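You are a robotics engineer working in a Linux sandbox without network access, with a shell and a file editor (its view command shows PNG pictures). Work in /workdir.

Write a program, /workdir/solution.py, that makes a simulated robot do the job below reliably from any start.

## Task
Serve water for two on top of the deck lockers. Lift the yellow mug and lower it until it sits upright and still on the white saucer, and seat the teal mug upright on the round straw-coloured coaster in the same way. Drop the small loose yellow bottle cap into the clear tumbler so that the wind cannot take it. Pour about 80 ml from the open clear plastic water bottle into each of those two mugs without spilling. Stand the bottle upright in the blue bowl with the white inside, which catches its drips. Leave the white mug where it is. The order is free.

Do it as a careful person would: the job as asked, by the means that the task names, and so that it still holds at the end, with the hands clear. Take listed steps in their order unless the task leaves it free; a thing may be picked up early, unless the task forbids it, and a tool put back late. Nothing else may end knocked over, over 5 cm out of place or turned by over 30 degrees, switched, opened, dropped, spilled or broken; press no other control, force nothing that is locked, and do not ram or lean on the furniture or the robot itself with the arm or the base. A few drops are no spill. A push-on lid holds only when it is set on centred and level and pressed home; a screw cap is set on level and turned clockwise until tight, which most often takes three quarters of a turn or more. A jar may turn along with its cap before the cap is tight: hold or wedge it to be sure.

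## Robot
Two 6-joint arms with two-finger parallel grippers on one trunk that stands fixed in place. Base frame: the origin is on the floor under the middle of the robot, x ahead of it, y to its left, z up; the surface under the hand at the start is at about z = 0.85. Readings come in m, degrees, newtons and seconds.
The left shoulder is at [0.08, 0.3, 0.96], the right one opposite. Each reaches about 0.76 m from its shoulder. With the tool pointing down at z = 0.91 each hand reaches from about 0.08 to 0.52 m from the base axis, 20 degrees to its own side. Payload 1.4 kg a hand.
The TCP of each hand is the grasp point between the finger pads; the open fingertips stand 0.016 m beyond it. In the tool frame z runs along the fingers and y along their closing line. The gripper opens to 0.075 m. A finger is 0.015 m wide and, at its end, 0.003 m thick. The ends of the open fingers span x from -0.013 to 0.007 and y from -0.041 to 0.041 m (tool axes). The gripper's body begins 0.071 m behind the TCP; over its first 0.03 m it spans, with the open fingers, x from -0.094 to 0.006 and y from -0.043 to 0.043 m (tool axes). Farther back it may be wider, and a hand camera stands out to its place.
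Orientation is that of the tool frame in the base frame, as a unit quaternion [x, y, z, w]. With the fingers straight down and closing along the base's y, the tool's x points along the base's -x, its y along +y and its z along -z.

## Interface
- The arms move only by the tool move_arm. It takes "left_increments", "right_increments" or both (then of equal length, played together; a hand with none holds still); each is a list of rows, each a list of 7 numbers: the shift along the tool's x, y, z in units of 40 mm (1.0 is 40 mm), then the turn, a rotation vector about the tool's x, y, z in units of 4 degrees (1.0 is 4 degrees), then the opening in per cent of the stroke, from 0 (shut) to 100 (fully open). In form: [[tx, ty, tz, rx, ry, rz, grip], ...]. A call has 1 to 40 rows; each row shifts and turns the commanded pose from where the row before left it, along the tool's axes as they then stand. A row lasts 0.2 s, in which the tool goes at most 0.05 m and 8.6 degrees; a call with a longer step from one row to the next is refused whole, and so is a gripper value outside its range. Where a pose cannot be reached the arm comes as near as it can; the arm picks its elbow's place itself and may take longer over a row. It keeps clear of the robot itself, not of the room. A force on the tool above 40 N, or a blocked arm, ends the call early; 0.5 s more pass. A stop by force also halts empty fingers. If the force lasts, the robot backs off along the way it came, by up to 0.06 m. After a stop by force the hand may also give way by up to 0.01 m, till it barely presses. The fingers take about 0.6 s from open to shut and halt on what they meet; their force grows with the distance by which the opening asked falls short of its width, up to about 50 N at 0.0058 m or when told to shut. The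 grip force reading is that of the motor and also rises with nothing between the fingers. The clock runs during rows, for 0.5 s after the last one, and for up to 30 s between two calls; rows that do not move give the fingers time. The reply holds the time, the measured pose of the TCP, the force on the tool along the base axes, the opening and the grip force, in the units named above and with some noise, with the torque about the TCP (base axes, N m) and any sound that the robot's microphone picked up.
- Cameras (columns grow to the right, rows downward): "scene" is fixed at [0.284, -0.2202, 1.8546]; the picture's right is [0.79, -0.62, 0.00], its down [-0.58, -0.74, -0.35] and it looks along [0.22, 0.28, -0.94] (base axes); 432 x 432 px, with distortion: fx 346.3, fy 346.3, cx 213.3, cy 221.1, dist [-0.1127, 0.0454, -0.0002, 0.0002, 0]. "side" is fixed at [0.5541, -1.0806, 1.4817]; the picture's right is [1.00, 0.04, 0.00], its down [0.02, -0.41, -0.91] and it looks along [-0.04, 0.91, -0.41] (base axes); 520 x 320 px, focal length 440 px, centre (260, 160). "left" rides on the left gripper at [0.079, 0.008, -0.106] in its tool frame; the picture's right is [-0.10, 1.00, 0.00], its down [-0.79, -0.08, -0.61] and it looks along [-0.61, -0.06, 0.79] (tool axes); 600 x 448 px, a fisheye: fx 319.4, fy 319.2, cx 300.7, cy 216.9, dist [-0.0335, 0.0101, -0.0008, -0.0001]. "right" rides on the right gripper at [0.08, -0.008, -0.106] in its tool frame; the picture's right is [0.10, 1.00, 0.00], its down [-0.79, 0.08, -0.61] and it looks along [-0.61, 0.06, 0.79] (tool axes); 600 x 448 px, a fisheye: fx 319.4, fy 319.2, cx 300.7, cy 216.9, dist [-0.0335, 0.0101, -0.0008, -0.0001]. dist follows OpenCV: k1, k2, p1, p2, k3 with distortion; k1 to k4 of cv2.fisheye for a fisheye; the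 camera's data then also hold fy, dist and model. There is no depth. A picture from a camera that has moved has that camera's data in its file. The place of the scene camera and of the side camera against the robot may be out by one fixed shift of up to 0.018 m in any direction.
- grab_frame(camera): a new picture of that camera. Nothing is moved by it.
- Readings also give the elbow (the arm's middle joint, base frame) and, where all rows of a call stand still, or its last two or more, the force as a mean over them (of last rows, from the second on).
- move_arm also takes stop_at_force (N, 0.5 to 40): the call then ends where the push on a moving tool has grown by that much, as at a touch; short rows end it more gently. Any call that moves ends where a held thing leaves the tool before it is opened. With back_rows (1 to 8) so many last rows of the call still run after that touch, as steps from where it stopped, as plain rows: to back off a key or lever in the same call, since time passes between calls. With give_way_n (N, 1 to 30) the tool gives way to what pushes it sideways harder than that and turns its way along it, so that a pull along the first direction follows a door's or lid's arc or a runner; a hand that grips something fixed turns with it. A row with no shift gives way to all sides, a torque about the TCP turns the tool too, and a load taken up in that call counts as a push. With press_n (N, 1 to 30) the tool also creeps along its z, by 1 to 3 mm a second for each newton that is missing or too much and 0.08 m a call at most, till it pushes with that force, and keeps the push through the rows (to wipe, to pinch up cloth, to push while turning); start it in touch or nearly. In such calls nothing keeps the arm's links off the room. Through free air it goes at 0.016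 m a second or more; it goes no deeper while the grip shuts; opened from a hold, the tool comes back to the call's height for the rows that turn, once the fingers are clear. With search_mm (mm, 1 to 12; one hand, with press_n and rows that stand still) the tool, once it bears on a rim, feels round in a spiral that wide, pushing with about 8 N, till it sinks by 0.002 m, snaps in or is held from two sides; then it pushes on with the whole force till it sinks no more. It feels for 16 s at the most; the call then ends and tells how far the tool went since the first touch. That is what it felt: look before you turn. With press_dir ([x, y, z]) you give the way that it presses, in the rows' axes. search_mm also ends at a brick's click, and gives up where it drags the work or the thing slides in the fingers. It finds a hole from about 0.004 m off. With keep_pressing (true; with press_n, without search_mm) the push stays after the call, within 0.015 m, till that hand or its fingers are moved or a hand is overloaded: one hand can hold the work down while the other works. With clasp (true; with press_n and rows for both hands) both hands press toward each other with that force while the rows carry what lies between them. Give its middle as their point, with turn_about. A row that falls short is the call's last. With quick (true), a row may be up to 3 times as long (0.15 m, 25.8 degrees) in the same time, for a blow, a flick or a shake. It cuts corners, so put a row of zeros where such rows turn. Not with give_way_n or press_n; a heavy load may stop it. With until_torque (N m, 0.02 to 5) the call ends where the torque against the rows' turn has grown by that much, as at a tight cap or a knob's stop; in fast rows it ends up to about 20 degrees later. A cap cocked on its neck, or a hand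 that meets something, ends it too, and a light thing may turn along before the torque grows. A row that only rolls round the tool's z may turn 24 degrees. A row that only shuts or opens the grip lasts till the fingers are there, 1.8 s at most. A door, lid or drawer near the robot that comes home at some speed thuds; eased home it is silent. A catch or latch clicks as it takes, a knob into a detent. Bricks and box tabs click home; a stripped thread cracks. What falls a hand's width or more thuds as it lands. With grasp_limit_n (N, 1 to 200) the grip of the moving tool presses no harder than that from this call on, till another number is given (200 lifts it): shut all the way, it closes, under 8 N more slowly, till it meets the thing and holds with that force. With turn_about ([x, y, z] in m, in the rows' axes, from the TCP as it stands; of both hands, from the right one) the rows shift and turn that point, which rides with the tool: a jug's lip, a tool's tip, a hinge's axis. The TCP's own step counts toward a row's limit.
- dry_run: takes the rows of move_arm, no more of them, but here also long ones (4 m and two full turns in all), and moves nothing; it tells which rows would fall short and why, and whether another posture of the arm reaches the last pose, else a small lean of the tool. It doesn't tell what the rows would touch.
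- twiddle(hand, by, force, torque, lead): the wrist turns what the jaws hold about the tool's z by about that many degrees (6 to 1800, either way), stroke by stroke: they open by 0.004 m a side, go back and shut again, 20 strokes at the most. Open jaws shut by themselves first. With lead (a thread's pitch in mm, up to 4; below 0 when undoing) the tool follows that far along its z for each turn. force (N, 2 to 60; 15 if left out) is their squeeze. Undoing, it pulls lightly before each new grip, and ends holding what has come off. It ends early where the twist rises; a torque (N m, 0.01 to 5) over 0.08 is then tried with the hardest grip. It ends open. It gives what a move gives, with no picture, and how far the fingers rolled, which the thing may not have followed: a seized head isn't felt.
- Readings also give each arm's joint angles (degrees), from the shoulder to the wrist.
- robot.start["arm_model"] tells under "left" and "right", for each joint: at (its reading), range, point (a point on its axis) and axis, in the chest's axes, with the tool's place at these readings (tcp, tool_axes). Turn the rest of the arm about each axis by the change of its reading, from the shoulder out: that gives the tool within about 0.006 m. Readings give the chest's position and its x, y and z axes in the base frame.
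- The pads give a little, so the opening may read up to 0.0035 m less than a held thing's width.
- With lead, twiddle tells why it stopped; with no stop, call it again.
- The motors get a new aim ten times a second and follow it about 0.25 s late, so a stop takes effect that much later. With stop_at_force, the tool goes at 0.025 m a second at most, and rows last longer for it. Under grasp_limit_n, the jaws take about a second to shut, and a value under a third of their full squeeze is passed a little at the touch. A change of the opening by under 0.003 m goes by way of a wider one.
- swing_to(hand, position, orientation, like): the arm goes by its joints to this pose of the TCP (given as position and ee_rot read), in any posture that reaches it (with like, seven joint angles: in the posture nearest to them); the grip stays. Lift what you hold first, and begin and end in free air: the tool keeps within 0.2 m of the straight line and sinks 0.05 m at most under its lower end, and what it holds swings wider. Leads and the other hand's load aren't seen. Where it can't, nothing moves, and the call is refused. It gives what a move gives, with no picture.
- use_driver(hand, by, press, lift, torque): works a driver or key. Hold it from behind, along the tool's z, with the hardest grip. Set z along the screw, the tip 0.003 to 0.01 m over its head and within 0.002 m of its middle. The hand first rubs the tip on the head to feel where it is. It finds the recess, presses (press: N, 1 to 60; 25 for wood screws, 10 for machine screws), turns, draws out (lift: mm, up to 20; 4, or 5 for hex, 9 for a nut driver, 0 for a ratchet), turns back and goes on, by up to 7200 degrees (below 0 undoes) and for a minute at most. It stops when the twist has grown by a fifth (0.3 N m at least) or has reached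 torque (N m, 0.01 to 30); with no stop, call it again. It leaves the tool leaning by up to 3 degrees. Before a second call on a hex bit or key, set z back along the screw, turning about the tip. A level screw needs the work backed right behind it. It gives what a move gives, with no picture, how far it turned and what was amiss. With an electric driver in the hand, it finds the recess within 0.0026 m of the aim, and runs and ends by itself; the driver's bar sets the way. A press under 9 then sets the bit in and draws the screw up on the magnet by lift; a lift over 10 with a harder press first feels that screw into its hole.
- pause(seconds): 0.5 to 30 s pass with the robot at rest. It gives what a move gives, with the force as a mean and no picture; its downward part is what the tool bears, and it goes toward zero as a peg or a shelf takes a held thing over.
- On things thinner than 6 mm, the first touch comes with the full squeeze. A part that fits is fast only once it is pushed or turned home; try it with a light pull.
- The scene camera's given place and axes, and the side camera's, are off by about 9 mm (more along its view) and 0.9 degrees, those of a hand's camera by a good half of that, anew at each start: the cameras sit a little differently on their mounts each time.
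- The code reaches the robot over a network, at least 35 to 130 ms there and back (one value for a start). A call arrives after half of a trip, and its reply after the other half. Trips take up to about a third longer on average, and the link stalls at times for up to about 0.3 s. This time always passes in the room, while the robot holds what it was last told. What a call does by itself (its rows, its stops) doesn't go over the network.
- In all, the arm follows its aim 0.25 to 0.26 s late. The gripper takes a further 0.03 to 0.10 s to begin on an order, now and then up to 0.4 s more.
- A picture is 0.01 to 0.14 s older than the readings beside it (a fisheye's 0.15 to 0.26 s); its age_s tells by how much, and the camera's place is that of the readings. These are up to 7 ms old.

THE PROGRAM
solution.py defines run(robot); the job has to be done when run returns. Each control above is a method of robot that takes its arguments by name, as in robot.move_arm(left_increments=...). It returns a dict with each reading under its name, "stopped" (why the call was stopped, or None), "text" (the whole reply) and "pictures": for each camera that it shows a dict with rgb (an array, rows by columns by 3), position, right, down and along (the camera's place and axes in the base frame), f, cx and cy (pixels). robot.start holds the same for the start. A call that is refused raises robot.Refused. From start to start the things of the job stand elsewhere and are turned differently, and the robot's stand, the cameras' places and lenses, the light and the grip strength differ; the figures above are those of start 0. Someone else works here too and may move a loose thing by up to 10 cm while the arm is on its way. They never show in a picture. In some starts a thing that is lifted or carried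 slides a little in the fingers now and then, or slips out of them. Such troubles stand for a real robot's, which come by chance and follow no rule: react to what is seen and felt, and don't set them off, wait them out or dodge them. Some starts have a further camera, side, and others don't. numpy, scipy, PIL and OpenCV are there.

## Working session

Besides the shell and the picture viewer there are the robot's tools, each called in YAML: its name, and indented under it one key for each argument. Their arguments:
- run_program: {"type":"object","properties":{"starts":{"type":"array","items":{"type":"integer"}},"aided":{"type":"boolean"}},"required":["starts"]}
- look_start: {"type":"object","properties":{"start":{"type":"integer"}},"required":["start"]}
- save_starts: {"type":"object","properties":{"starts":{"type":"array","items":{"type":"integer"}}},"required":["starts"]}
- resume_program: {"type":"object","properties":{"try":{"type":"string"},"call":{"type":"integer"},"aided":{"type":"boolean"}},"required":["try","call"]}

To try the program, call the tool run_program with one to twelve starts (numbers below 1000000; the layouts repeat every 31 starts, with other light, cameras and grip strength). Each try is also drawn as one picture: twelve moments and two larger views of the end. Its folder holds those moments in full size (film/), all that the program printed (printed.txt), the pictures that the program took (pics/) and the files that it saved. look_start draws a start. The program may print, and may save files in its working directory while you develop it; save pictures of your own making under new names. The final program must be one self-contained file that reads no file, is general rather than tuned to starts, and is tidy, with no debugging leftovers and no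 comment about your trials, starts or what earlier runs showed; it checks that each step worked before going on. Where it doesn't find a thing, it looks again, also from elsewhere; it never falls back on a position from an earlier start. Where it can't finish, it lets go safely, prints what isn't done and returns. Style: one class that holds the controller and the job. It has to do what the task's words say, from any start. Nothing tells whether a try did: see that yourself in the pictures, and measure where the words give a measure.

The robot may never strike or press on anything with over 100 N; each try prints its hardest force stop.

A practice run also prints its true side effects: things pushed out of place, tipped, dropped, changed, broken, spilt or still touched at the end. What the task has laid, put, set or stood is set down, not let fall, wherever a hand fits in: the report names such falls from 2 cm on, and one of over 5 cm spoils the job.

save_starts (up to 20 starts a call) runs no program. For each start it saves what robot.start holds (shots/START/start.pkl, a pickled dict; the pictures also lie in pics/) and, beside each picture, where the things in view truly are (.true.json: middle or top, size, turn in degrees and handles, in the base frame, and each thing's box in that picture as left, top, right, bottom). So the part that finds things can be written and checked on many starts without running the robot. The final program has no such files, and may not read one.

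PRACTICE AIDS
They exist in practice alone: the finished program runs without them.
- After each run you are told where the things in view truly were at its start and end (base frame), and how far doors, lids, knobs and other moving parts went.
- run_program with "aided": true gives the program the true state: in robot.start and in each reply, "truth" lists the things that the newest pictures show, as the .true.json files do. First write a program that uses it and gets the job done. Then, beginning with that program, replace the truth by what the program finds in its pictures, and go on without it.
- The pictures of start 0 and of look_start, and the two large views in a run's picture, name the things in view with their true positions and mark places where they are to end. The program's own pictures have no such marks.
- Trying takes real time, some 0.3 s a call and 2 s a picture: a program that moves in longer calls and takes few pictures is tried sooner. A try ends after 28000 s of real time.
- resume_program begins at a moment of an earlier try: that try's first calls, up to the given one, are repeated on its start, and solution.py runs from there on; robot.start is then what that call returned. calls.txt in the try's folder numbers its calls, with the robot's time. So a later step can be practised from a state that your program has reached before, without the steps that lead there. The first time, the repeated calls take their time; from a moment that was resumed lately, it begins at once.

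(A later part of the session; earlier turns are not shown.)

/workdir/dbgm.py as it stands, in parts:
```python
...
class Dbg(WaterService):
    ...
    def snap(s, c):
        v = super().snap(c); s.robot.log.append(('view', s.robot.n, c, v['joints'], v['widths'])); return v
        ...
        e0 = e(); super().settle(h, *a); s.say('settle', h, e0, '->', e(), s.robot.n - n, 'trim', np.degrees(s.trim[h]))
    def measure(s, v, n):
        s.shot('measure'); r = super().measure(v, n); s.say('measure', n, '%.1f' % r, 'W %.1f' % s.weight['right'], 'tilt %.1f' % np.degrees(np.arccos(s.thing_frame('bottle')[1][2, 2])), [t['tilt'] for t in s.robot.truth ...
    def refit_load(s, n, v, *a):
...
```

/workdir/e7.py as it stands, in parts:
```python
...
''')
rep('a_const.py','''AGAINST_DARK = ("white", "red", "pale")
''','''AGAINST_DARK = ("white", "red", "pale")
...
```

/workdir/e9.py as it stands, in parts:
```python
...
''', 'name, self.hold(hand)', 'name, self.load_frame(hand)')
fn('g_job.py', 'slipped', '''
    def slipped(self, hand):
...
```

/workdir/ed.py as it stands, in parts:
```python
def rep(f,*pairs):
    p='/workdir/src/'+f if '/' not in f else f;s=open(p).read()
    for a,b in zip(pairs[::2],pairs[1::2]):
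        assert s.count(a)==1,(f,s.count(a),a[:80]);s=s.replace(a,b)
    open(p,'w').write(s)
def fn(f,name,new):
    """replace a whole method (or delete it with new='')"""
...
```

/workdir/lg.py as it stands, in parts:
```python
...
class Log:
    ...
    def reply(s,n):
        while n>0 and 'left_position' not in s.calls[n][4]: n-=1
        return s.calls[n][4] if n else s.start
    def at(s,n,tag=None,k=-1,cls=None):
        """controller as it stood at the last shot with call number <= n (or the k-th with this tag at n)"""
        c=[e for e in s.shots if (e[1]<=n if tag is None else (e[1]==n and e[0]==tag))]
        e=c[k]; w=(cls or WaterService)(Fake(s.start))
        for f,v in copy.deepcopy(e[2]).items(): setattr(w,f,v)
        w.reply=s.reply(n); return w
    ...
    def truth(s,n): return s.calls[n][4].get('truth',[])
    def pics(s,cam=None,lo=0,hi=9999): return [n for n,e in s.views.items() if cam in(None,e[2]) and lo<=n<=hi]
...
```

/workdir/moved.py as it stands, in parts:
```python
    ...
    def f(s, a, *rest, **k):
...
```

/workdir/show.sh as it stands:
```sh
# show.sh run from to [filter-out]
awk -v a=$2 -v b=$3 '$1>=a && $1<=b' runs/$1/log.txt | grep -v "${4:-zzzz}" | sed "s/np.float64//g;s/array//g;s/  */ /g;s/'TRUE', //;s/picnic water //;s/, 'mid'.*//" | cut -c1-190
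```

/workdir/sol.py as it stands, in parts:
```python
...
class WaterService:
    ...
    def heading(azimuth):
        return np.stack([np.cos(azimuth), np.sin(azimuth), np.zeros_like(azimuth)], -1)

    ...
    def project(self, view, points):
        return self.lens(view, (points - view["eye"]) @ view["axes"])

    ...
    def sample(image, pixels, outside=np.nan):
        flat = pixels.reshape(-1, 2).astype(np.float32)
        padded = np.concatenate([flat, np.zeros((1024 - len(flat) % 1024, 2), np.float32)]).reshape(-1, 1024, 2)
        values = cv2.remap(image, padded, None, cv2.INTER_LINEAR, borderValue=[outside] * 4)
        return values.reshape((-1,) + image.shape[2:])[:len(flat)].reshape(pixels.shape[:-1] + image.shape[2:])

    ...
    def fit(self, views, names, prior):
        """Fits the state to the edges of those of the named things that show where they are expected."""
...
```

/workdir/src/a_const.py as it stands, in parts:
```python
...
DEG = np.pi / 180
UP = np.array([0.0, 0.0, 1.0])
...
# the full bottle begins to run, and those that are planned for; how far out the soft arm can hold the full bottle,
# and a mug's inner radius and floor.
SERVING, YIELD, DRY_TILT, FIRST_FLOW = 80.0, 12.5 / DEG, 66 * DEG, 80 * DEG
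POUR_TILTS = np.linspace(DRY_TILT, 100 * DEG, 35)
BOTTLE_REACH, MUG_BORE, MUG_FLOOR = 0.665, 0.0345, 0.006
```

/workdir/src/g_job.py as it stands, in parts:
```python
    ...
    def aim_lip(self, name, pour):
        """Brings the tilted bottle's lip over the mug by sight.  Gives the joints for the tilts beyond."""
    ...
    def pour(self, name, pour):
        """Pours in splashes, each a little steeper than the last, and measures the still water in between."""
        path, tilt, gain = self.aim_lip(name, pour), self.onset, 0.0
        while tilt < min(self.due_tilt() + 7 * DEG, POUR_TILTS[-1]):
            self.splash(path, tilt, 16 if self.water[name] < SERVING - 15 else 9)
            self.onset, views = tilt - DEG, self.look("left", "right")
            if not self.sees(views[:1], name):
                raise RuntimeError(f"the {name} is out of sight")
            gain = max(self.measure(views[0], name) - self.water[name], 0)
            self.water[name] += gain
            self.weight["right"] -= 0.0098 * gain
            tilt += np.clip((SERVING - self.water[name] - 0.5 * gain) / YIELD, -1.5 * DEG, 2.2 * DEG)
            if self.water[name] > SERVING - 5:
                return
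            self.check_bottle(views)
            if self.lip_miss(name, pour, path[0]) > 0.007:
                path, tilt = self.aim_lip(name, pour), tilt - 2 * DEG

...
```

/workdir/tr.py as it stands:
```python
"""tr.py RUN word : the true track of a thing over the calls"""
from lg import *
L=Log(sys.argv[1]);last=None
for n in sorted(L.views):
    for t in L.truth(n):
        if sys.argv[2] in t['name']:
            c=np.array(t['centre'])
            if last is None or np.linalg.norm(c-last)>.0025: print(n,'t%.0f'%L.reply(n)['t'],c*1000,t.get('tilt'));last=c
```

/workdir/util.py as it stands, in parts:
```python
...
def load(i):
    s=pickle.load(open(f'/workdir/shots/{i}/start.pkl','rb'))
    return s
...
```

View /workdir/v/a.png

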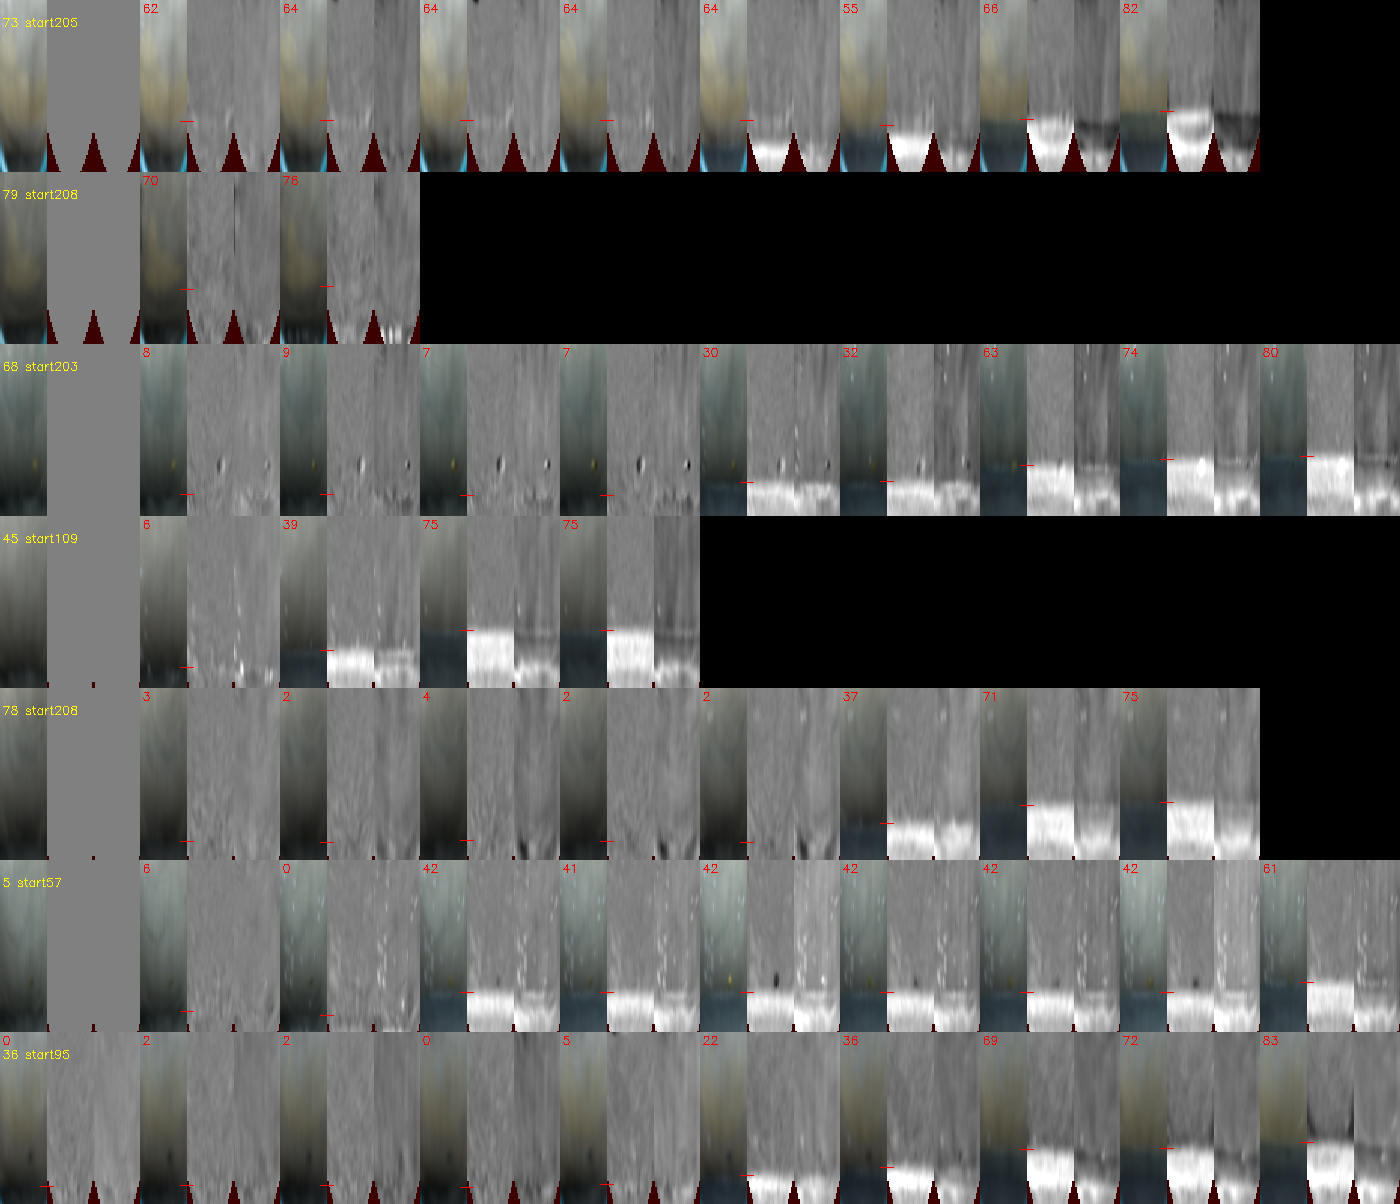

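```bash
cd /workdir; cat > we.py <<'EOF'
import pickle,numpy as np,warnings
warnings.simplefilter('ignore')
D=pickle.load(open('wa.pkl','rb'))+pickle.load(open('wb.pkl','rb'))
H=np.arange(-0.002, 0.084, 0.0005); K=np.pi*0.0345**2*1e6
def blue(it): c=it['col']+4; return np.where(it['shows'],np.log(c[...,2]/c[...,0]),np.nan)
def A(it,b):
    d=blue(it)-blue(b)
    steps=np.median(np.nan_to_num(d[:,:-6]-d[:,6:]),axis=0)
    strong=H[3:-3][steps>max(0.08,0.45*steps.max())]
    if not len(strong): return 0,steps.max()
    w=np.maximum(steps-0.04,0)*(np.abs(H[3:-3]-strong[-1]+0.002)<0.004)
    return max(0,(H[3:-3]@w/w.sum()-0.006)*K),steps.max()
def B(it,b):
    d=blue(it)-blue(b)
    p=np.nan_to_num(np.nanmedian(d,axis=0)); p-=np.median(p[H>0.04])
    if p.max()<0.13: return 0,p.max()
    k=np.flatnonzero(p>0.5*p.max())[-1]
    return max(0,(H[k]+0.00025-0.006)*K),p.max()
if __name__=='__main__':
  r=[]
  for i,c in enumerate(D):
    s=''
    for it in c['items'][1:]:
        a,b=A(it,c['items'][0]),B(it,c['items'][0]); r.append((i,it['old'],*a,*b))
        if abs(a[0]-it['old'])>4 and it['old']>10 or abs(b[0]-it['old'])>4 and it['old']>10 or it['old']<=10 and max(a[0],b[0])>10: s+=' [%.0f A%.0f(%.2f) B%.0f(%.2f)]'%(it['old'],*a,*b)
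    if s: print(i,c['run'],s)
  r=np.array(r); e=r[:,1]==0; f=(r[:,1]>30)&~np.isin(r[:,0],[73,79,6])
  print('empty A',np.percentile(r[e,3],[50,90,99,100]),'B',np.percentile(r[e,5],[50,90,99,100]))
  print('full A',np.percentile(r[f,3],[0,1,10,50,100]),'B',np.percentile(r[f,5],[0,1,10,50,100]))
  for k in (2,4): print((r[f,k]-r[f,1]).mean(),(r[f,k]-r[f,1]).std())
EOF
python we.py
```

```text
2 020_start48  [76 A77(0.17) B72(0.48)]
6 020_start57  [233 A233(0.17) B0(0.11)]
9 020_start68  [26 A0(0.08) B25(0.21)]
15 020_start72  [39 A40(0.14) B35(0.44)] [81 A78(0.13) B74(0.42)]
17 022_start104  [54 A52(0.16) B50(0.47)] [73 A73(0.17) B68(0.47)] [75 A75(0.16) B70(0.47)] [84 A84(0.15) B76(0.49)]
21 022_start106  [79 A79(0.15) B74(0.35)]
24 022_start108  [37 A36(0.16) B33(0.44)]
28 022_start111  [72 A73(0.17) B68(0.40)] [82 A82(0.16) B76(0.37)]
32 022_start115  [10 A0(0.01) B0(0.03)]
34 022_start57  [34 A0(0.07) B35(0.20)]
36 022_start95  [69 A67(0.15) B65(0.37)] [72 A71(0.16) B65(0.36)] [83 A82(0.16) B72(0.37)]
41 024_start106  [72 A71(0.18) B65(0.38)] [81 A80(0.16) B74(0.37)]
43 024_start108  [82 A83(0.16) B78(0.38)]
46 024_start113  [54 A0(0.08) B53(0.22)]
51 024_start56  [70 A68(0.12) B65(0.39)] [80 A79(0.12) B72(0.40)]
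71 025_start204  [80 A79(0.16) B76(0.40)]
73 025_start205  [62 A0(0.02) B0(0.02)] [64 A0(0.02) B0(0.04)] [64 A0(0.02) B0(0.03)] [64 A0(0.02) B0(0.02)] [64 A20(0.14) B20(0.30)] [55 A37(0.13) B38(0.32)] [66 A67(0.11) B61(0.31)]
74 025_start206  [14 A0(0.07) B10(0.21)]
79 025_start208  [70 A0(0.01) B0(0.01)] [76 A0(0.02) B0(0.05)]
81 025_start209  [19 A22(0.12) B23(0.29)]
83 025_start210  [84 A84(0.17) B79(0.43)]
84 025_start57  [28 A0(0.08) B25(0.20)]
empty A [0.00905259 0.01489773 0.03122322 0.05663203] B [0.01023002 0.02124253 0.06031156 0.07519752]
full A [0.07184848 0.08350867 0.10231787 0.12793073 0.20065956] B [0.19781628 0.19989401 0.23012291 0.28340727 0.49222028]
-0.6739383948831907 3.945872113449257
-0.6805964079596458 1.913209799015606
```

```bash
cd /workdir; cat > we2.py <<'EOF'
from we import *
def C(it,b):
    d=blue(it)-blue(b); h=H[3:-3]
    steps=np.median(np.nan_to_num(d[:,:-6]-d[:,6:]),axis=0)
    below=np.median(np.nan_to_num(d[:,:-6]),axis=0)-np.nanmedian(d[:,H>0.04])
    strong=h[(steps>max(0.05,0.45*steps.max()))&(below>0.1)]
    if not len(strong): return 0
    w=np.maximum(steps-0.04,0)*(np.abs(h-strong[-1]+0.002)<0.004)
    return max(0,(h@w/w.sum()-0.006)*K)
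rng=np.random.default_rng(0)
for cross in (0,1):
  r=[]
  for i,c in enumerate(D):
    s='';b=(D[rng.integers(len(D))] if cross else c)['items'][0]
    for it in c['items'][1:]:
        a=C(it,b); r.append((i,it['old'],a))
        if abs(a-it['old'])>4 and it['old']>10 or it['old']<=10 and a>10: s+=' [%.0f C%.0f]'%(it['old'],a)
    if s: print(i,c['run'],s)
  r=np.array(r); f=(r[:,1]>30)&~np.isin(r[:,0],[73,79,6]); print('cross',cross,(r[f,2]-r[f,1]).mean(),(r[f,2]-r[f,1]).std())
EOF
python we2.py
```

```text
6 020_start57  [233 C0]
32 022_start115  [10 C0]
73 025_start205  [62 C0] [64 C0] [64 C0] [64 C0] [64 C20] [55 C37]
74 025_start206  [14 C9]
79 025_start208  [70 C0] [76 C0]
cross 0 -0.3924483672188022 0.7151211193321882
0 020_start35  [69 C75] [73 C77]
6 020_start57  [233 C0]
9 020_start68  [26 C30]
24 022_start108  [37 C33]
32 022_start115  [10 C0]
36 022_start95  [22 C10] [36 C23] [69 C0] [72 C0]
51 024_start56  [20 C12] [53 C48] [70 C66]
54 024_start58  [20 C25]
73 025_start205  [62 C0] [64 C0] [64 C0] [64 C0] [64 C21] [55 C43]
74 025_start206  [14 C19]
76 025_start207  [18 C0] [48 C0] [74 C79]
79 025_start208  [70 C0] [76 C0]
cross 1 -1.1155764470602183 6.860315437582265
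```

```bash
cd /workdir; cat > we3.py <<'EOF'
from we import *
exec(open('we2.py').read().split('rng=')[0].split('\n',1)[1])
r=[]
for i,c in enumerate(D):
    if i in (73,79,6): continue
    T=[C(it,c['items'][0]) for it in c['items']]
    for a in range(1,len(T)):
        for b in range(a+1,len(T)):
            if 10<T[a]<68: r.append((T[b]-T[a],max(C(c['items'][b],c['items'][a]),T[a])-T[b]))
r=np.array(r)
for lo,hi in ((-9,3),(3,6),(6,10),(10,15),(15,25),(25,99)):
    e=r[(r[:,0]>=lo)&(r[:,0]<hi),1]; print(lo,hi,len(e),np.percentile(e,[0,10,50,90,100]).round(1))
EOF
python we3.py
```

```text
-9 3 25 [-2.7 -2.4 -0.4  0.7  1.1]
3 6 6 [-5.4 -5.2 -4.3 -3.2 -3.1]
6 10 7 [-8.6 -7.9  5.1  7.4  8.4]
10 15 22 [3.3 4.1 5.5 6.6 7.1]
15 25 66 [-16.3   1.7   2.8   4.2   5.1]
25 99 247 [-0.9 -0.4  0.1  0.9  3.7]
```

```bash
cd /workdir; cat ed.py; cat > e.py <<'EOF'
from ed import *
fn('g_job.py','measure','''    def blueness(self, view, name):
        """How blue a mug's far wall is, by azimuth and level, where it shows.  For this the mug is fitted to the
        one picture alone."""
        view, slot, before = dict(view), self.slot[name], (self.state.copy(), self.covariance.copy())
        self.covariance[slot, slot] += 0.004 ** 2 * np.eye(3)
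        self.fit([view], [name], before[0])
        foot = self.foot(name)
        self.state, self.covariance = before
        away = np.arctan2(*(foot - view["eye"])[1::-1]) + np.linspace(-45, 45, 31) * DEG
        points = foot + MUG_BORE * self.heading(away)[:, None] + LEVELS[:, None] * UP
        rays = view["eye"] - points
        crossings = points + rays * (0.088 - LEVELS[:, None]) / rays[..., 2:] - foot
        colours = self.sample(cv2.GaussianBlur(view["image"], (0, 0), 0.8), self.project(view, points), 0) + 4
        shows = np.hypot(crossings[..., 0], crossings[..., 1]) < MUG_BORE - 0.002
        return np.where(shows, np.log(colours[..., 2] / colours[..., 0]), np.nan)

    def measure(self, view, name, before):
        """Millilitres in a mug, from the highest level up to which its far wall is bluer than it was before.
        Going by the change cancels what the glaze mirrors."""
        change, levels = self.blueness(view, name) - before, LEVELS[3:-3]
        change -= np.median(np.nan_to_num(change[:, LEVELS > 0.04]))
        steps = np.median(np.nan_to_num(change[:, :-6] - change[:, 6:]), axis=0)
        wet = np.median(np.nan_to_num(change[:, :-6]), axis=0) > 0.1
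        strong = levels[wet & (steps > max(0.05, 0.45 * steps.max()))]
        if not len(strong):
            return 0.0
        weights = np.maximum(steps - 0.04, 0) * (np.abs(levels - strong[-1] + 0.002) < 0.004)
        return (levels @ weights / weights.sum() - MUG_FLOOR) * np.pi * MUG_BORE ** 2 * 1e6
''')
rep('g_job.py','''        path, tilt, gain = self.aim_lip(name, pour), self.onset, 0.0
''','''        path, tilt = self.aim_lip(name, pour), self.onset
        before = self.blueness(self.snap("left"), name)
''','self.measure(views[0], name)','self.measure(views[0], name, before)')
rep('a_const.py','''# and a mug's inner radius and floor.''','''# a mug's inner radius and floor, and the levels at which its wall is looked at.''',
'''BOTTLE_REACH, MUG_BORE, MUG_FLOOR = 0.665, 0.0345, 0.006
''','''BOTTLE_REACH, MUG_BORE, MUG_FLOOR = 0.665, 0.0345, 0.006
LEVELS = np.arange(-0.002, 0.084, 0.0005)
''')
EOF
python e.py; sed -i 's/def measure(s, v, n):/def measure(s, v, n, b):/; s/super().measure(v, n);/super().measure(v, n, b);/' dbg.py dbgm.py; python mk.py dbg.py; grep -n "measure" smoke*.py dry.py | head; python tr.py 025_start207 tumbler | cut -c1-160 | head -40
```

```text
def rep(f,*pairs):
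    p='/workdir/src/'+f if '/' not in f else f;s=open(p).read()
    for a,b in zip(pairs[::2],pairs[1::2]):
        assert s.count(a)==1,(f,s.count(a),a[:80]);s=s.replace(a,b)
    open(p,'w').write(s)
def fn(f,name,new):
    """replace a whole method (or delete it with new='')"""
    import re
    p='/workdir/src/'+f;s=open(p).read()
    m=re.search(r'(    @staticmethod\n)?    def %s\(.*?\n(?=\n    (def |@|# ---)|\n\ndef |\n?\Z)'%name,s,re.S)
    assert m,name
    s=s[:m.start()]+(new.strip('\n')+'\n' if new else '')+s[m.end()+(0 if new else 1):]
    open(p,'w').write(s)
dry.py:42:    def measure(s,v,n): return 80
3 t6 [520. 214. 896.] 0
247 t575 [515. 198. 896.] 0
```

```bash
cd /workdir; cat src/d_find.py src/f_move.py
```

```text
    # ------------------------------------------------------------------ finding things

    @staticmethod
    def lattice(centre, half, step):
        x, y = np.meshgrid(*(np.arange(-int(size / step), int(size / step) + 1) * step for size in half))
        return centre + np.stack([x.ravel(), y.ravel(), 0 * x.ravel()], -1)

    def resting(self, name, feet):
        """These places at the height at which the thing would rest there, on the lockers or on its seat."""
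        feet = np.array(feet)
        feet[..., 2] = TOP
        if name in SEATS and SEATS[name][0] in self.known:
            seat, height = SEATS[name]
            feet[..., 2] += height * (np.linalg.norm((feet - self.foot(seat))[..., :2], axis=-1) < BODIES[seat][0][0])
        return feet

    @staticmethod
    def paired(name, other):
        return any({thing, seat} == {name, other} for thing, (seat, _) in SEATS.items())

    def match(self, views, name, feet, masks, reach):
        """How well a thing would fit the pictures at each of these feet: up to 1, and 0 where it is unseen."""
        total, count = np.sum([self.evidence(view, name, feet, mask, reach) for view, mask in zip(views, masks)], 0)
        return total / (count + 4 * len(OUTLINES[name]) + 6)

    def search(self, name, views, centre, half):
        """The best vacant place for a thing within a rectangle, and its match."""
        masks = [self.free_mask(view, name) for view in views]
        feet = self.lattice(centre, half, 0.008)
        for other in self.known:
            if other != name and not self.paired(name, other):
                least = min(BODIES[name][0][0], 0.065) + min(BODIES[other][0][0], 0.065) - 0.02
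                feet = feet[np.hypot(*(feet - self.foot(other))[:, :2].T) > least]
        feet = self.resting(name, feet)
        best = feet[np.argsort(-self.match(views, name, feet, masks, 0.006))[:12]]
        feet = np.concatenate([self.lattice(foot, (0.006, 0.006), 0.002) for foot in best])
        scores = self.match(views, name, feet, masks, 0.003)
        return feet[scores.argmax()], scores.max()

    def locate(self, name, views, centre=AREA[0], half=AREA[1], least=0.33):
        """Searches for a thing and tracks it from where it is found.  Tells whether it was."""
        foot, score = self.search(name, views, centre, half)
        if score > least:
            self.put(name, foot, 0.02)
            for view in sorted(views, key=lambda view: -(self.agreement([view], name) or 0)):
                self.fit([view], [name], self.state.copy())
        return score > least

    def agreement(self, views, name):
        """The mean edge evidence for a thing being where it is believed to be, or None if too little shows."""
        total, count = np.sum([self.support(view, name) for view in views], 0)
        return total / count if count >= 12 else None

    def sees(self, views, name):
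        total, count = np.sum([self.support(view, name) for view in views], 0)
        return total > SURE[name] * max(count, 12)

    def doubted(self, views, name):
        """Whether the pictures as a whole, or one from a hand, speak against the belief about a thing."""
        groups = [views] + [[view] for view in views if view["camera"] in SIDE]
        agreements = [self.agreement(group, name) for group in groups]
        return any(agreement is not None and agreement < SURE[name] for agreement in agreements)

    def look(self, *cameras):
        """Takes pictures, updates the filter, and tracks down whatever has been moved or has slid."""
        views = [self.snap(camera) for camera in cameras]
        followed = ["bottle" for view in views if self.held.get(view["camera"]) == "bottle" and self.follow_label(view)]
        for view in views:
            self.absorb(view)
        slid = [name for name in self.loads() if name not in ["cap", *followed] and self.track_load(name, views)]
        doubted = [name for name in self.known if self.doubted(views, name)]
        for camera in self.fixed:
            if (slid or doubted) and camera not in cameras:
                views.append(self.snap(camera))
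                self.absorb(views[-1])
        for name in slid:
            if self.doubted(views, name):
                self.refit_load(name, views, self.likeliest_slip(name, views))
        for name in doubted:
            agreement = self.agreement(views, name) or 0
            if agreement < SURE[name] + 0.15:
                self.locate(name, views, self.foot(name), (0.13, 0.13), max(0.3, agreement + 0.05))
        for view in views:
            for name in MUGS:
                if name in self.known:
                    self.vote_handle(view, name)
        return views

    def shades(self, view, blur, points, frames):
        """The light and dark, at this scale, on points of a load that has these frames in the hand that looks."""
        (eye, axes), (feet, lies) = self.mount[view["camera"]], frames
        rays = np.float32(points) @ np.float32(lies.swapaxes(-1, -2) @ axes) + np.float32((feet - eye) @ axes)[:, None]
        fine, broad = (cv2.GaussianBlur(np.log(view["image"].mean(-1) + 12), (0, 0), k * blur) for k in (1, 2.5))
        return self.sample(np.tanh((fine - broad) / (0.06 * blur)), self.lens(view, rays), 0)

    def learn_label(self, hand):
        """Notes the boldest marks on the label of the bottle that this hand has just grasped."""
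        view = self.snap(hand)
        self.absorb(view)
        foot, lie = self.first_hold[hand] = self.load_frame(hand)
        facing = np.arctan2(*((self.mount[hand][0] - foot) @ lie)[1::-1])
        around, heights = np.meshgrid(facing + np.linspace(-60, 60, 100) * DEG, np.linspace(0.064, 0.119, 100))
        points, self.label_slide = 0.0328 * self.heading(around.ravel()) + heights.reshape(-1, 1) * UP, np.zeros(6)
        for blur in (1, 3):
            shades = self.shades(view, blur, points, (foot[None], lie[None]))[0]
            bold = np.argsort(-np.abs(shades))[:2100 * blur:3 * blur ** 2]
            self.label[blur] = points[bold], self.unit(shades[bold])

    def follow_label(self, view):
        """Follows the held bottle's slides by the marks on its label.  Tells whether they were found."""
        hand, elite = view["camera"], self.label_slide[None]
        foot, lie = self.first_hold[hand]
        for blur, count, width, keep in ((3, 3000, 1, 20), (3, 1000, 0.25, 10), (1, 600, 0.1, 5), (1, 400, 0.04, 3),
                                         (1, 300, 0.015, 1)):
            noise = width ** np.array([1, 0.4, 0.7, 0.4, 0.7, 0.4]) * self.random.standard_normal((count, 6))
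            slides = np.r_[[self.label_slide], elite, elite[np.arange(count) % len(elite)] + noise * BOTTLE_SLIDES]
            turns = Rotation.from_rotvec(slides[:, 3:]).as_matrix()
            feet = turns @ foot - np.abs(slides[:, :1]) * (turns @ lie[:, 2]) + slides[:, :3] * [0, 1, 1]
            points, marks = self.label[blur]
            scores = self.unit(self.shades(view, blur, points, (feet, turns @ lie))) @ marks
            order = np.argsort(0.002 * ((slides / BOTTLE_SLIDES) ** 2).sum(-1) - scores)
            elite, best = slides[order[:keep]], order[0]
        last, new = ((feet[index], turns[index] @ lie) for index in (0, best))
        if scores[best] > scores[0] + 0.1 and self.moved("bottle", last, new) > 0.004:
            self.label_slide, slot = slides[best], self.slot[hand, "load"]
            if scores[best] > 0.5:
                self.set_load(hand, new)
                self.covariance[slot, slot] += self.slide(hand, 0.002, 2 * DEG)
        return scores[best] > 0.5

    @staticmethod
    def moved(name, old, new):
        """How far a thing's foot or its top, whichever is more, has gone from one frame to another."""
        shifts = new[0] - old[0] + np.outer([0, BODIES[name][-1][1]], (new[1] - old[1])[:, 2])
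        return np.linalg.norm(shifts, axis=-1).max()

    def track_load(self, name, views):
        """Follows a load's small slides; a mug may have run down to its rim.  Tells whether anything is amiss."""
        refits = [self.refit_load(name, views, self.slid(self.load_frame(self.holder(name)), drop))
                  for drop in ((0.012, 0.0) if name in MUGS else (0.0,))]
        return any(refits) or self.doubted(views, name)

    def likeliest_slip(self, name, views):
        """The frame that fits the pictures best, of all to which a load may have slid since it was grasped."""
        hand, slips = self.holder(name), []
        (position, axes), first = self.true_frame(hand), self.first_hold[hand]
        highest = np.interp(self.reply[hand + "_width"], *TAPER) + 0.01 if name == "bottle" else BODIES[name][0][1]
        drops = np.arange(0, highest - self.hold_height(first), 0.003)
        masks = [(view, self.masks(view, [name])[name]) for view in views]
        for turn in np.array(list(product([0], range(-24, 25, 6), range(-12, 13, 6)))) * DEG:
            feet, lie = self.slid(first, drops, Rotation.from_rotvec(turn).as_matrix())
            places = position + feet @ axes.T
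            scores = sum(self.evidence(view, name, places, mask, 0.004, axes @ lie)[0] for view, mask in masks)
            scores = scores - 40 * turn @ turn - 100 * drops - 1e3 * (places[:, 2] < TOP - 0.008) * (drops > 0)
            slips.append((scores.max(), feet[scores.argmax()], lie))
        return max(slips, key=lambda slip: slip[0])[1:]

    def refit_load(self, name, views, start):
        """Fits a load anew from this frame on.  Keeps that, and says so, if it has not crept upward and fits
        better, by the more the farther it has gone."""
        hand, before = self.holder(name), (self.state.copy(), self.covariance.copy())
        total, count = np.sum([self.support(view, name) for view in views], 0)
        slot, old = self.slot[hand, "load"], self.load_frame(hand)
        self.set_load(hand, start)
        prior, spread = self.state.copy(), self.slide(hand, 0.007, 7 * DEG)
        root, sights = np.linalg.cholesky(spread), []
        for view in views:
            self.place_camera(view)
            edges = self.edges(view, self.masks(view, [name]))
            if edges:
                sights.append((view, edges, self.twists(view, [name])[name][:, slot] @ root))
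        self.state[slot] += root @ self.likeliest(sights)
        self.covariance[slot, slot] += spread
        self.fit(views, [name], prior)
        new = self.load_frame(hand)
        gain = sum(self.support(view, name)[0] for view in views) - total
        slid = (gain > 2 + 0.04 * count + 300 * min(self.moved(name, old, new), 0.025)
                and self.hold_height(new) > self.hold_height(self.first_hold[hand]) - 0.007)
        if not slid:
            self.state, self.covariance = before
        for view in views:
            self.place_camera(view)
        return slid

    def vote_handle(self, view, name):
        """Gathers evidence for the side on which a mug has its handle, from the colour beside its body."""
        foot, yaws = self.foot(name), np.arange(72) * 5 * DEG
        mask, image = self.free_mask(view, name, foot), self.channel(view, OUTLINES[name][0][3])
        rim = foot + 0.037 * self.heading(yaws) + 0.086 * UP
        shows = self.in_sight(view, mask, rim - view["eye"])
        if shows.sum() < 20 or not self.sees([view], name):
            return
        body = self.project(view, foot + self.hull_points(name)[0] * [1.08, 1.08, 1.03])
        cv2.fillConvexPoly(mask, cv2.convexHull(body.astype(np.int32)), 0)
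        points = foot + HANDLE[:, :1] * self.heading(yaws)[:, None] + HANDLE[:, 1:] * UP
        colour, own = (self.sample(image, self.project(view, part), 0) for part in (points, rim[shows]))
        votes = np.clip(3 * (colour / max(np.percentile(own, 70), 0.3) - 0.6), -1, 1)
        votes *= self.in_sight(view, mask, points - view["eye"])
        self.votes[name] = 0.9 * self.votes.get(name, 0) + votes.sum(-1)
        self.handle[name] = yaws[sum(np.roll(self.votes[name], k) for k in (-1, 0, 1)).argmax()]

    # ------------------------------------------------------------------ moving

    def sag(self, hand, joints):
        """How far each joint gives way, in radians for each newton of load."""
        position, axes = self.forward(hand, joints[..., None, :] + np.r_[np.zeros((1, 6)), 1e-4 * np.eye(6)])
        heights = (position + axes @ self.load_centre[hand])[..., 2]
        return (heights[..., 1:] - heights[..., :1]) / 1e-4 / STIFFNESS

    def play(self, hand, joints, weights=None, **options):
        """Runs through these joint readings, one a row, aiming past them by what the load will sag."""
        joints = np.array(joints)
        weights = np.broadcast_to(self.weight[hand] if weights is None else weights, len(joints))
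        aims = joints + self.trim[hand] + self.sag(hand, joints) * weights[:, None]
        frames = [self.command[hand]]
        for position, axes in zip(*self.forward(hand, np.clip(aims, *JOINT_RANGE))):
            start, turned = frames[-1]
            turn = Rotation.from_matrix(turned.T @ axes).as_rotvec()
            parts = int(max(np.linalg.norm(position - start) / 0.048, np.linalg.norm(turn) / (8.3 * DEG))) + 1
            frames += [(start + share * (position - start), turned @ Rotation.from_rotvec(share * turn).as_matrix())
                       for share in np.arange(1, parts + 1) / parts]
        self.wanted[hand] = joints[-1]
        for first in range(1, len(frames), 40):
            self.send(hand, frames[first:first + 40], **options)

    def send(self, hand, frames, **options):
        """One call that leads the hand's aim through these frames.  Raises if the arm or its load did not follow."""
        rows = [[*(position - start) @ turned / 0.04, *Rotation.from_matrix(turned.T @ axes).as_rotvec() / (4 * DEG),
                 100 * self.opening[hand] / STROKE]
                for (start, turned), (position, axes) in zip([self.command[hand]] + frames, frames)]
        before = self.reply
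        self.reply = self.robot.move_arm(**{hand + "_increments": np.array(rows).tolist()}, **options)
        self.command[hand] = frames[-1]
        mishaps = {arm: self.held[arm] and self.feel_load(arm, before[arm + "_width"]) for arm in SIDE}
        stop = (mishaps[hand] or mishaps[OTHER[hand]] or self.reply["stopped"]
                or ("out of reach" if "out of reach" in self.reply["text"] else ""))
        if self.held[hand] and "blocked" in stop and f"row {len(rows)} " in stop:
            # An arm that only sags under its load can count as blocked once the rows are done, and then sinks.
            # If it rises to its aim again, nothing is in its way.
            self.swing(hand, *frames[-1])
            if np.linalg.norm(frames[-1][0] - self.reading(hand)[0]) < LONGEST_SAG:
                return
        if stop:
            for arm in SIDE:
                if arm == hand or mishaps[arm] or f"({arm} hand)" in stop:
                    self.resume(arm)
            raise RuntimeError(f"the {hand} arm stopped: {stop}")

    def feel_load(self, hand, width_before):
        """Tells from the fingers' opening whether the load has slipped out, or has run down to where it tapers."""
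        name, width = self.held[hand], self.reply[hand + "_width"]
        if width < min(GRIPS[name].widths[0], 0.7 * TAPER[0][0]):
            self.drop_load(hand)
            return f"the {name} has slipped out"
        if name == "bottle" and width < TAPER[0][1]:
            frame = self.load_frame(hand)
            self.set_load(hand, self.slid(frame, np.interp(width, *TAPER) - self.hold_height(frame)))
            self.weight[hand] *= self.thing_frame(name)[0][2] > TOP + 0.015
            if width_before >= TAPER[0][1]:
                return "the bottle has run down to its shoulder"
        return None

    def swing(self, hand, position, axes):
        """Gives the hand a new aim close by, whatever its aim was."""
        self.reply = self.robot.swing_to(hand=hand, position=position.tolist(), like=self.reply[hand + "_joint angles"],
                                         orientation=Rotation.from_matrix(axes).as_quat().tolist())
        self.command[hand] = position, axes

    def resume(self, hand):
        """After a stop the robot's own aim is unknown, so this sets a new one where the arm is."""
        self.wanted[hand], self.trim[hand] = self.read_joints(hand), np.zeros(6)
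        aim = self.wanted[hand] + self.sag(hand, self.wanted[hand]) * self.weight[hand]
        self.command[hand] = self.reading(hand)
        self.swing(hand, *self.forward(hand, np.clip(aim, *JOINT_RANGE)))

    def follow(self, hand, poses, speed):
        """Goes along a path of poses at about this speed, starting and stopping gently."""
        lengths = np.r_[0, np.cumsum(np.linalg.norm(np.diff(poses, axis=0) * SCALE, axis=-1))]
        count = int(lengths[-1] / (0.2 * speed)) + 3
        paces = np.minimum(np.minimum(np.arange(count) + 1, count - np.arange(count)), 3)
        stations = np.r_[np.cumsum(paces) / paces.sum(), 1] * lengths[-1]
        joints, room = self.joints_for(hand, np.array([np.interp(stations, lengths, part) for part in poses.T]).T)
        if room[-1] < -3 * DEG:
            raise RuntimeError(f"the {hand} arm cannot reach")
        self.play(hand, joints)

    def glide(self, hand, pose, tolerance=0.0015):
        """A short straight move, corrected until the readings agree with it."""
        self.follow(hand, np.array([self.as_pose(*self.true_frame(hand, self.wanted[hand])), pose]), 0.045)
        self.settle(hand, tolerance)

    def settle(self, hand, tolerance=0.0015):
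        """Aims past the wanted joint readings by what friction holds back; what is left over is put down to weight."""
        joints, most = self.wanted[hand], 0.25 / STIFFNESS + DEG
        for _ in range(3):
            if np.linalg.norm(self.forward(hand, joints)[0] - self.reading(hand)[0]) < tolerance:
                break
            trim = self.trim[hand] + 0.9 * (joints - self.read_joints(hand))
            self.trim[hand] = np.clip(trim, -most, most)
            if self.held[hand] not in (None, "cap"):
                sag = self.sag(hand, joints)
                self.weight[hand] = np.clip(self.weight[hand] + (trim - self.trim[hand]) @ sag / (sag @ sag), 0, 6)
            self.play(hand, [joints] * 2)

    def travel(self, hand, goal, short=0.0):
        """Goes to a pose by a free way, or to where so much of the way is left."""
        carrying = self.held[hand] not in (None, "cap")
        poses = self.route(hand, self.true_pose(hand), goal, self.own_spheres(hand), self.obstacles(hand), carrying)
        if poses is None:
            raise RuntimeError(f"the {hand} arm has no free way")
        left = np.r_[np.cumsum(np.linalg.norm(np.diff(poses, axis=0) * SCALE, axis=-1)[::-1])[::-1], 0]
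        if short and left[0] < short + 0.04:
            return
        self.trim[hand] = np.zeros(6)
        self.follow(hand, poses[left >= short], 0.1 if carrying else 0.2)

    def sweep(self, hand, pose):
        """Goes to a pose by turning the joints evenly; for moves that keep away from the lockers."""
        start, goal = self.wanted[hand], self.joints_for(hand, pose)[0]
        steps = np.linspace(0, 1, int(np.abs(goal - start).max() / (7 * DEG)) + 3)[1:]
        self.play(hand, start + np.r_[steps, 1][:, None] * (goal - start))

    def park(self, hand):
        pose = self.polar(hand, *PARKED)
        if not self.held[hand] and np.linalg.norm(self.true_pose(hand)[:3] - pose[:3]) > 0.05:
            self.travel(hand, pose)

    def grip(self, hand, opening, rows=4, **options):
        self.opening[hand] = opening
        self.play(hand, [self.wanted[hand]] * rows, **options)

    def take_load(self, hand, name):
        """From now on the thing is tracked in the tool's axes."""
        position, axes = self.true_frame(hand)
        foot, slot = (self.foot(name) - position) @ axes, self.slot[hand, "load"]
        if name not in MUGS:
            foot[1] = 0
        self.restart((hand, "load"), np.r_[foot, Rotation.from_matrix(axes.T).as_rotvec()], [0.0015] * 3 + [DEG] * 3)
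        self.covariance[slot, slot] += self.slide(hand, 0.002, (8 if name in MUGS else 2) * DEG)
        self.load_centre[hand] = foot + axes[2] * BODIES[name][0][1] * 0.45
        self.held[hand], self.first_hold[hand] = name, self.load_frame(hand)
        self.forget(name)
        if name == "bottle":
            self.learn_label(hand)

    def drop_load(self, hand):
        """From now on the hand's load is tracked where it stands."""
        name = self.held[hand]
        foot, axes = self.thing_frame(name)
        if name in self.handle:
            self.handle[name] += np.arctan2(axes[1, 0], axes[0, 0])
        self.held[hand], self.weight[hand] = None, 0.0
        self.put(name, self.resting(name, foot), 0.012)
```

```bash
cd /workdir; cat > e1.py <<'EOF'
from lg import *
L=Log('025_start207')
for n in L.pics(None,200,260):
    print(n,L.views[n][2],'%.0f'%L.reply(n)['t'],[(t['name'][:12],np.round(np.array(t['centre'])*1000).astype(int).tolist()) for t in L.truth(n) if 'tumbler' in t['name'] or 'teal' in t['name']])
EOF
python e1.py | tail -32; bash show.sh 025_start207 225 262 'look|settle|lip' | cut -c1-170 | head -60
```

```text
200 scene 484 [('deck tumbler', [520, 214, 896])]
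201 left 484 [('deck tumbler', [520, 214, 896])]
202 side 484 [('deck tumbler', [520, 214, 896])]
206 right 493 [('deck tumbler', [520, 214, 896])]
207 scene 493 [('deck tumbler', [520, 214, 896])]
208 left 493 [('deck tumbler', [520, 214, 896])]
209 side 493 [('deck tumbler', [520, 214, 896])]
215 right 507 [('deck tumbler', [520, 214, 896])]
216 scene 507 [('deck tumbler', [520, 214, 896])]
217 left 507 [('deck tumbler', [520, 214, 896])]
220 scene 522 [('deck tumbler', [520, 214, 896])]
221 side 522 [('deck tumbler', [520, 214, 896])]
223 left 534 [('deck tumbler', [520, 214, 896])]
224 scene 534 [('deck tumbler', [520, 214, 896])]
225 side 534 [('deck tumbler', [520, 214, 896])]
227 left 539 [('deck tumbler', [520, 214, 896])]
233 left 546 [('deck tumbler', [520, 214, 896])]
241 left 558 [('deck tumbler', [520, 214, 896])]
247 left 575 [('deck tumbler', [515, 198, 896])]
248 scene 575 [('deck tumbler', [515, 198, 896])]
249 side 575 [('deck tumbler', [515, 198, 896])]
252 left 584 [('deck tumbler', [515, 198, 896])]
253 scene 584 [('deck tumbler', [515, 198, 896])]
254 right 584 [('deck tumbler', [515, 198, 896])]
260 left 595 [('deck tumbler', [515, 198, 896])]
225 533.9 locate yellow mug True [711.2 403.2 850. ] [757.9 346.7 850. ]
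225 533.9 look left sau99 yel92
225 533.9 look scene bow89 sau99 yel71 coa72 whi90 tum95 tea67
225 533.9 look side bow98 sau99 yel79 coa85 tum57 tea86
225 533.9 travel left [758.3 310.8 966. -8.7 19. 0. ]
226 539.4 settle left [-3.3 3.3 2.2] -> [-3.3 3.3 2.2] 0 trim [0. 0. 0. 0. 0. 0.]
227 539.4 look left yel94
230 543.6 settle left [-2.6 2.8 3.8] -> [ 1.1 -1.4 1.3] 2 trim [-0.1 1.2 -1.1 0.5 -0.6 0.1]
232 546.3 settle left [ 0.4 -1.1 4.1] -> [ 0. -0.9 0.5] 1 trim [-0.1 1.2 -0.3 -0.3 -0.2 0.1]
233 546.3 look left yel87
237 551.6 settle left [ 1. -1.8 3.9] -> [1.6 0.4 3.8] 3 trim [ 0.1 1.2 0.1 1.1 -0. 0.1]
237 551.6 grip left 0.0 7
238 553.8 -> width 0.0127 55.5 err [1.5 2.2 4.4] None
238 553.8 lift left 2.5
241 557.5 look left yel93
241 557.5 load yellow mug foot [764.1 344.5 6.6] tilt [-3.5 0.7] inhand [80.7 33.2 32.3] [-52.4 0.2 -23.1] W 2.3 w 8.4 run -1 ('mug', [0.782, 0.339, 0.897], 'tilt', 3, [0
244 562.0 settle left [ -2.7 0.4 -15.5] -> [-0.4 -0.9 -1.4] 2 trim [-0. -1.2 -0.9 -0.4 -0.2 0. ]
244 562.0 SHIFTED tumbler [ 13.9 -76.2 0. ]
244 562.0 place left .
244 562.0 plan_placing left [591.6 41.3 850. ]
244 562.0 -> [([-22., 0.]), (0.02525220203399658)]
244 562.0 plan_placing left [591.6 41.3 850. ]
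244 562.0 -> [([-22., 0.]), (0.02525220203399658)]
244 562.0 travel right [ 572.8 -70.9 1082.2 66.2 30.7 -75.3]
245 570.0 plan_placing left [591.6 41.3 850. ]
245 570.0 -> [([-22., 0.]), (0.02525220203399658)]
245 570.0 travel left [581.9 9.2 963.8 -22. 23.8 0.2]
249 575.1 locate tumbler True [531.2 140. 849.9] [513.1 200.3 850. ]
249 575.1 look left whi78 tea58 yel98
249 575.1 look scene bow88 sau99 coa67 whi89 tum99 tea63 yel62
249 575.1 look side bow97 sau99 coa83 tum81 tea82 yel83
249 575.1 load yellow mug foot [643.5 84.1 79.2] tilt [-0. 0.3] inhand [81. 32.5 33.7] [-52.1 1.1 -23.8] W 2.3 w 8.3 run -1 ('mug', [0.665, 0.076, 0.973], 'tilt', 1, [0.9
249 575.1 plan_placing left [591.6 41.3 850. ]
249 575.1 -> [([-20., 0.]), (0.02598344299197197)]
249 575.1 travel left [582.5 8.2 964.1 -20. 24.5 1.2]
251 583.6 settle left [ -2. 2. -16.9] -> [-0.7 0.9 -1.7] 1 trim [-0.1 -1.1 -0.2 -0.7 -0.1 0.4]
254 583.6 look left bot46 tea67 yel95
254 583.6 look scene bow88 sau99 coa65 whi90 tum99 tea65 yel67
254 583.6 look right sau99 tea72 yel86
254 583.6 load yellow mug foot [589.2 41.9 24.3] tilt [ 1.2 -0.1] inhand [81.2 32.3 33. ] [-52.4 1.4 -23.2] W 2.3 w 8.3 run -1 ('mug', [0.61, 0.033, 0.919], 'tilt', 1, [0
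254 583.6 plan_placing left [591.6 41.3 850. ]
254 583.6 -> [([-20., 0.]), (0.025993329912424087)]
255 590.2 settle left [-0.2 -0.1 -0.9] -> [-0.2 -0.1 -0.9] 0 trim [-0.1 -1.1 -0.2 -0.7 -0.1 0.4]
259 594.8 settle left [-0.4 -1. 9.3] -> [-0.6 0.3 -1.6] 3 trim [ 0.1 0.8 -0.1 -0.9 0.1 0.3]
262 594.8 look left bot45 tea69 yel94
262 594.8 look scene bow88 sau99 coa66 whi90 tum99 tea64 yel69
262 594.8 look right sau99 tea72 yel87
262 594.8 load yellow mug foot [590.5 41.2 13.4] tilt [ 0.1 -0. ] inhand [81. 32.3 32.3] [-52.4 1.4 -23.1] W 2.3 w 8.3 run -2 ('mug', [0.61, 0.032, 0.908], 'tilt', 0, [0.
```

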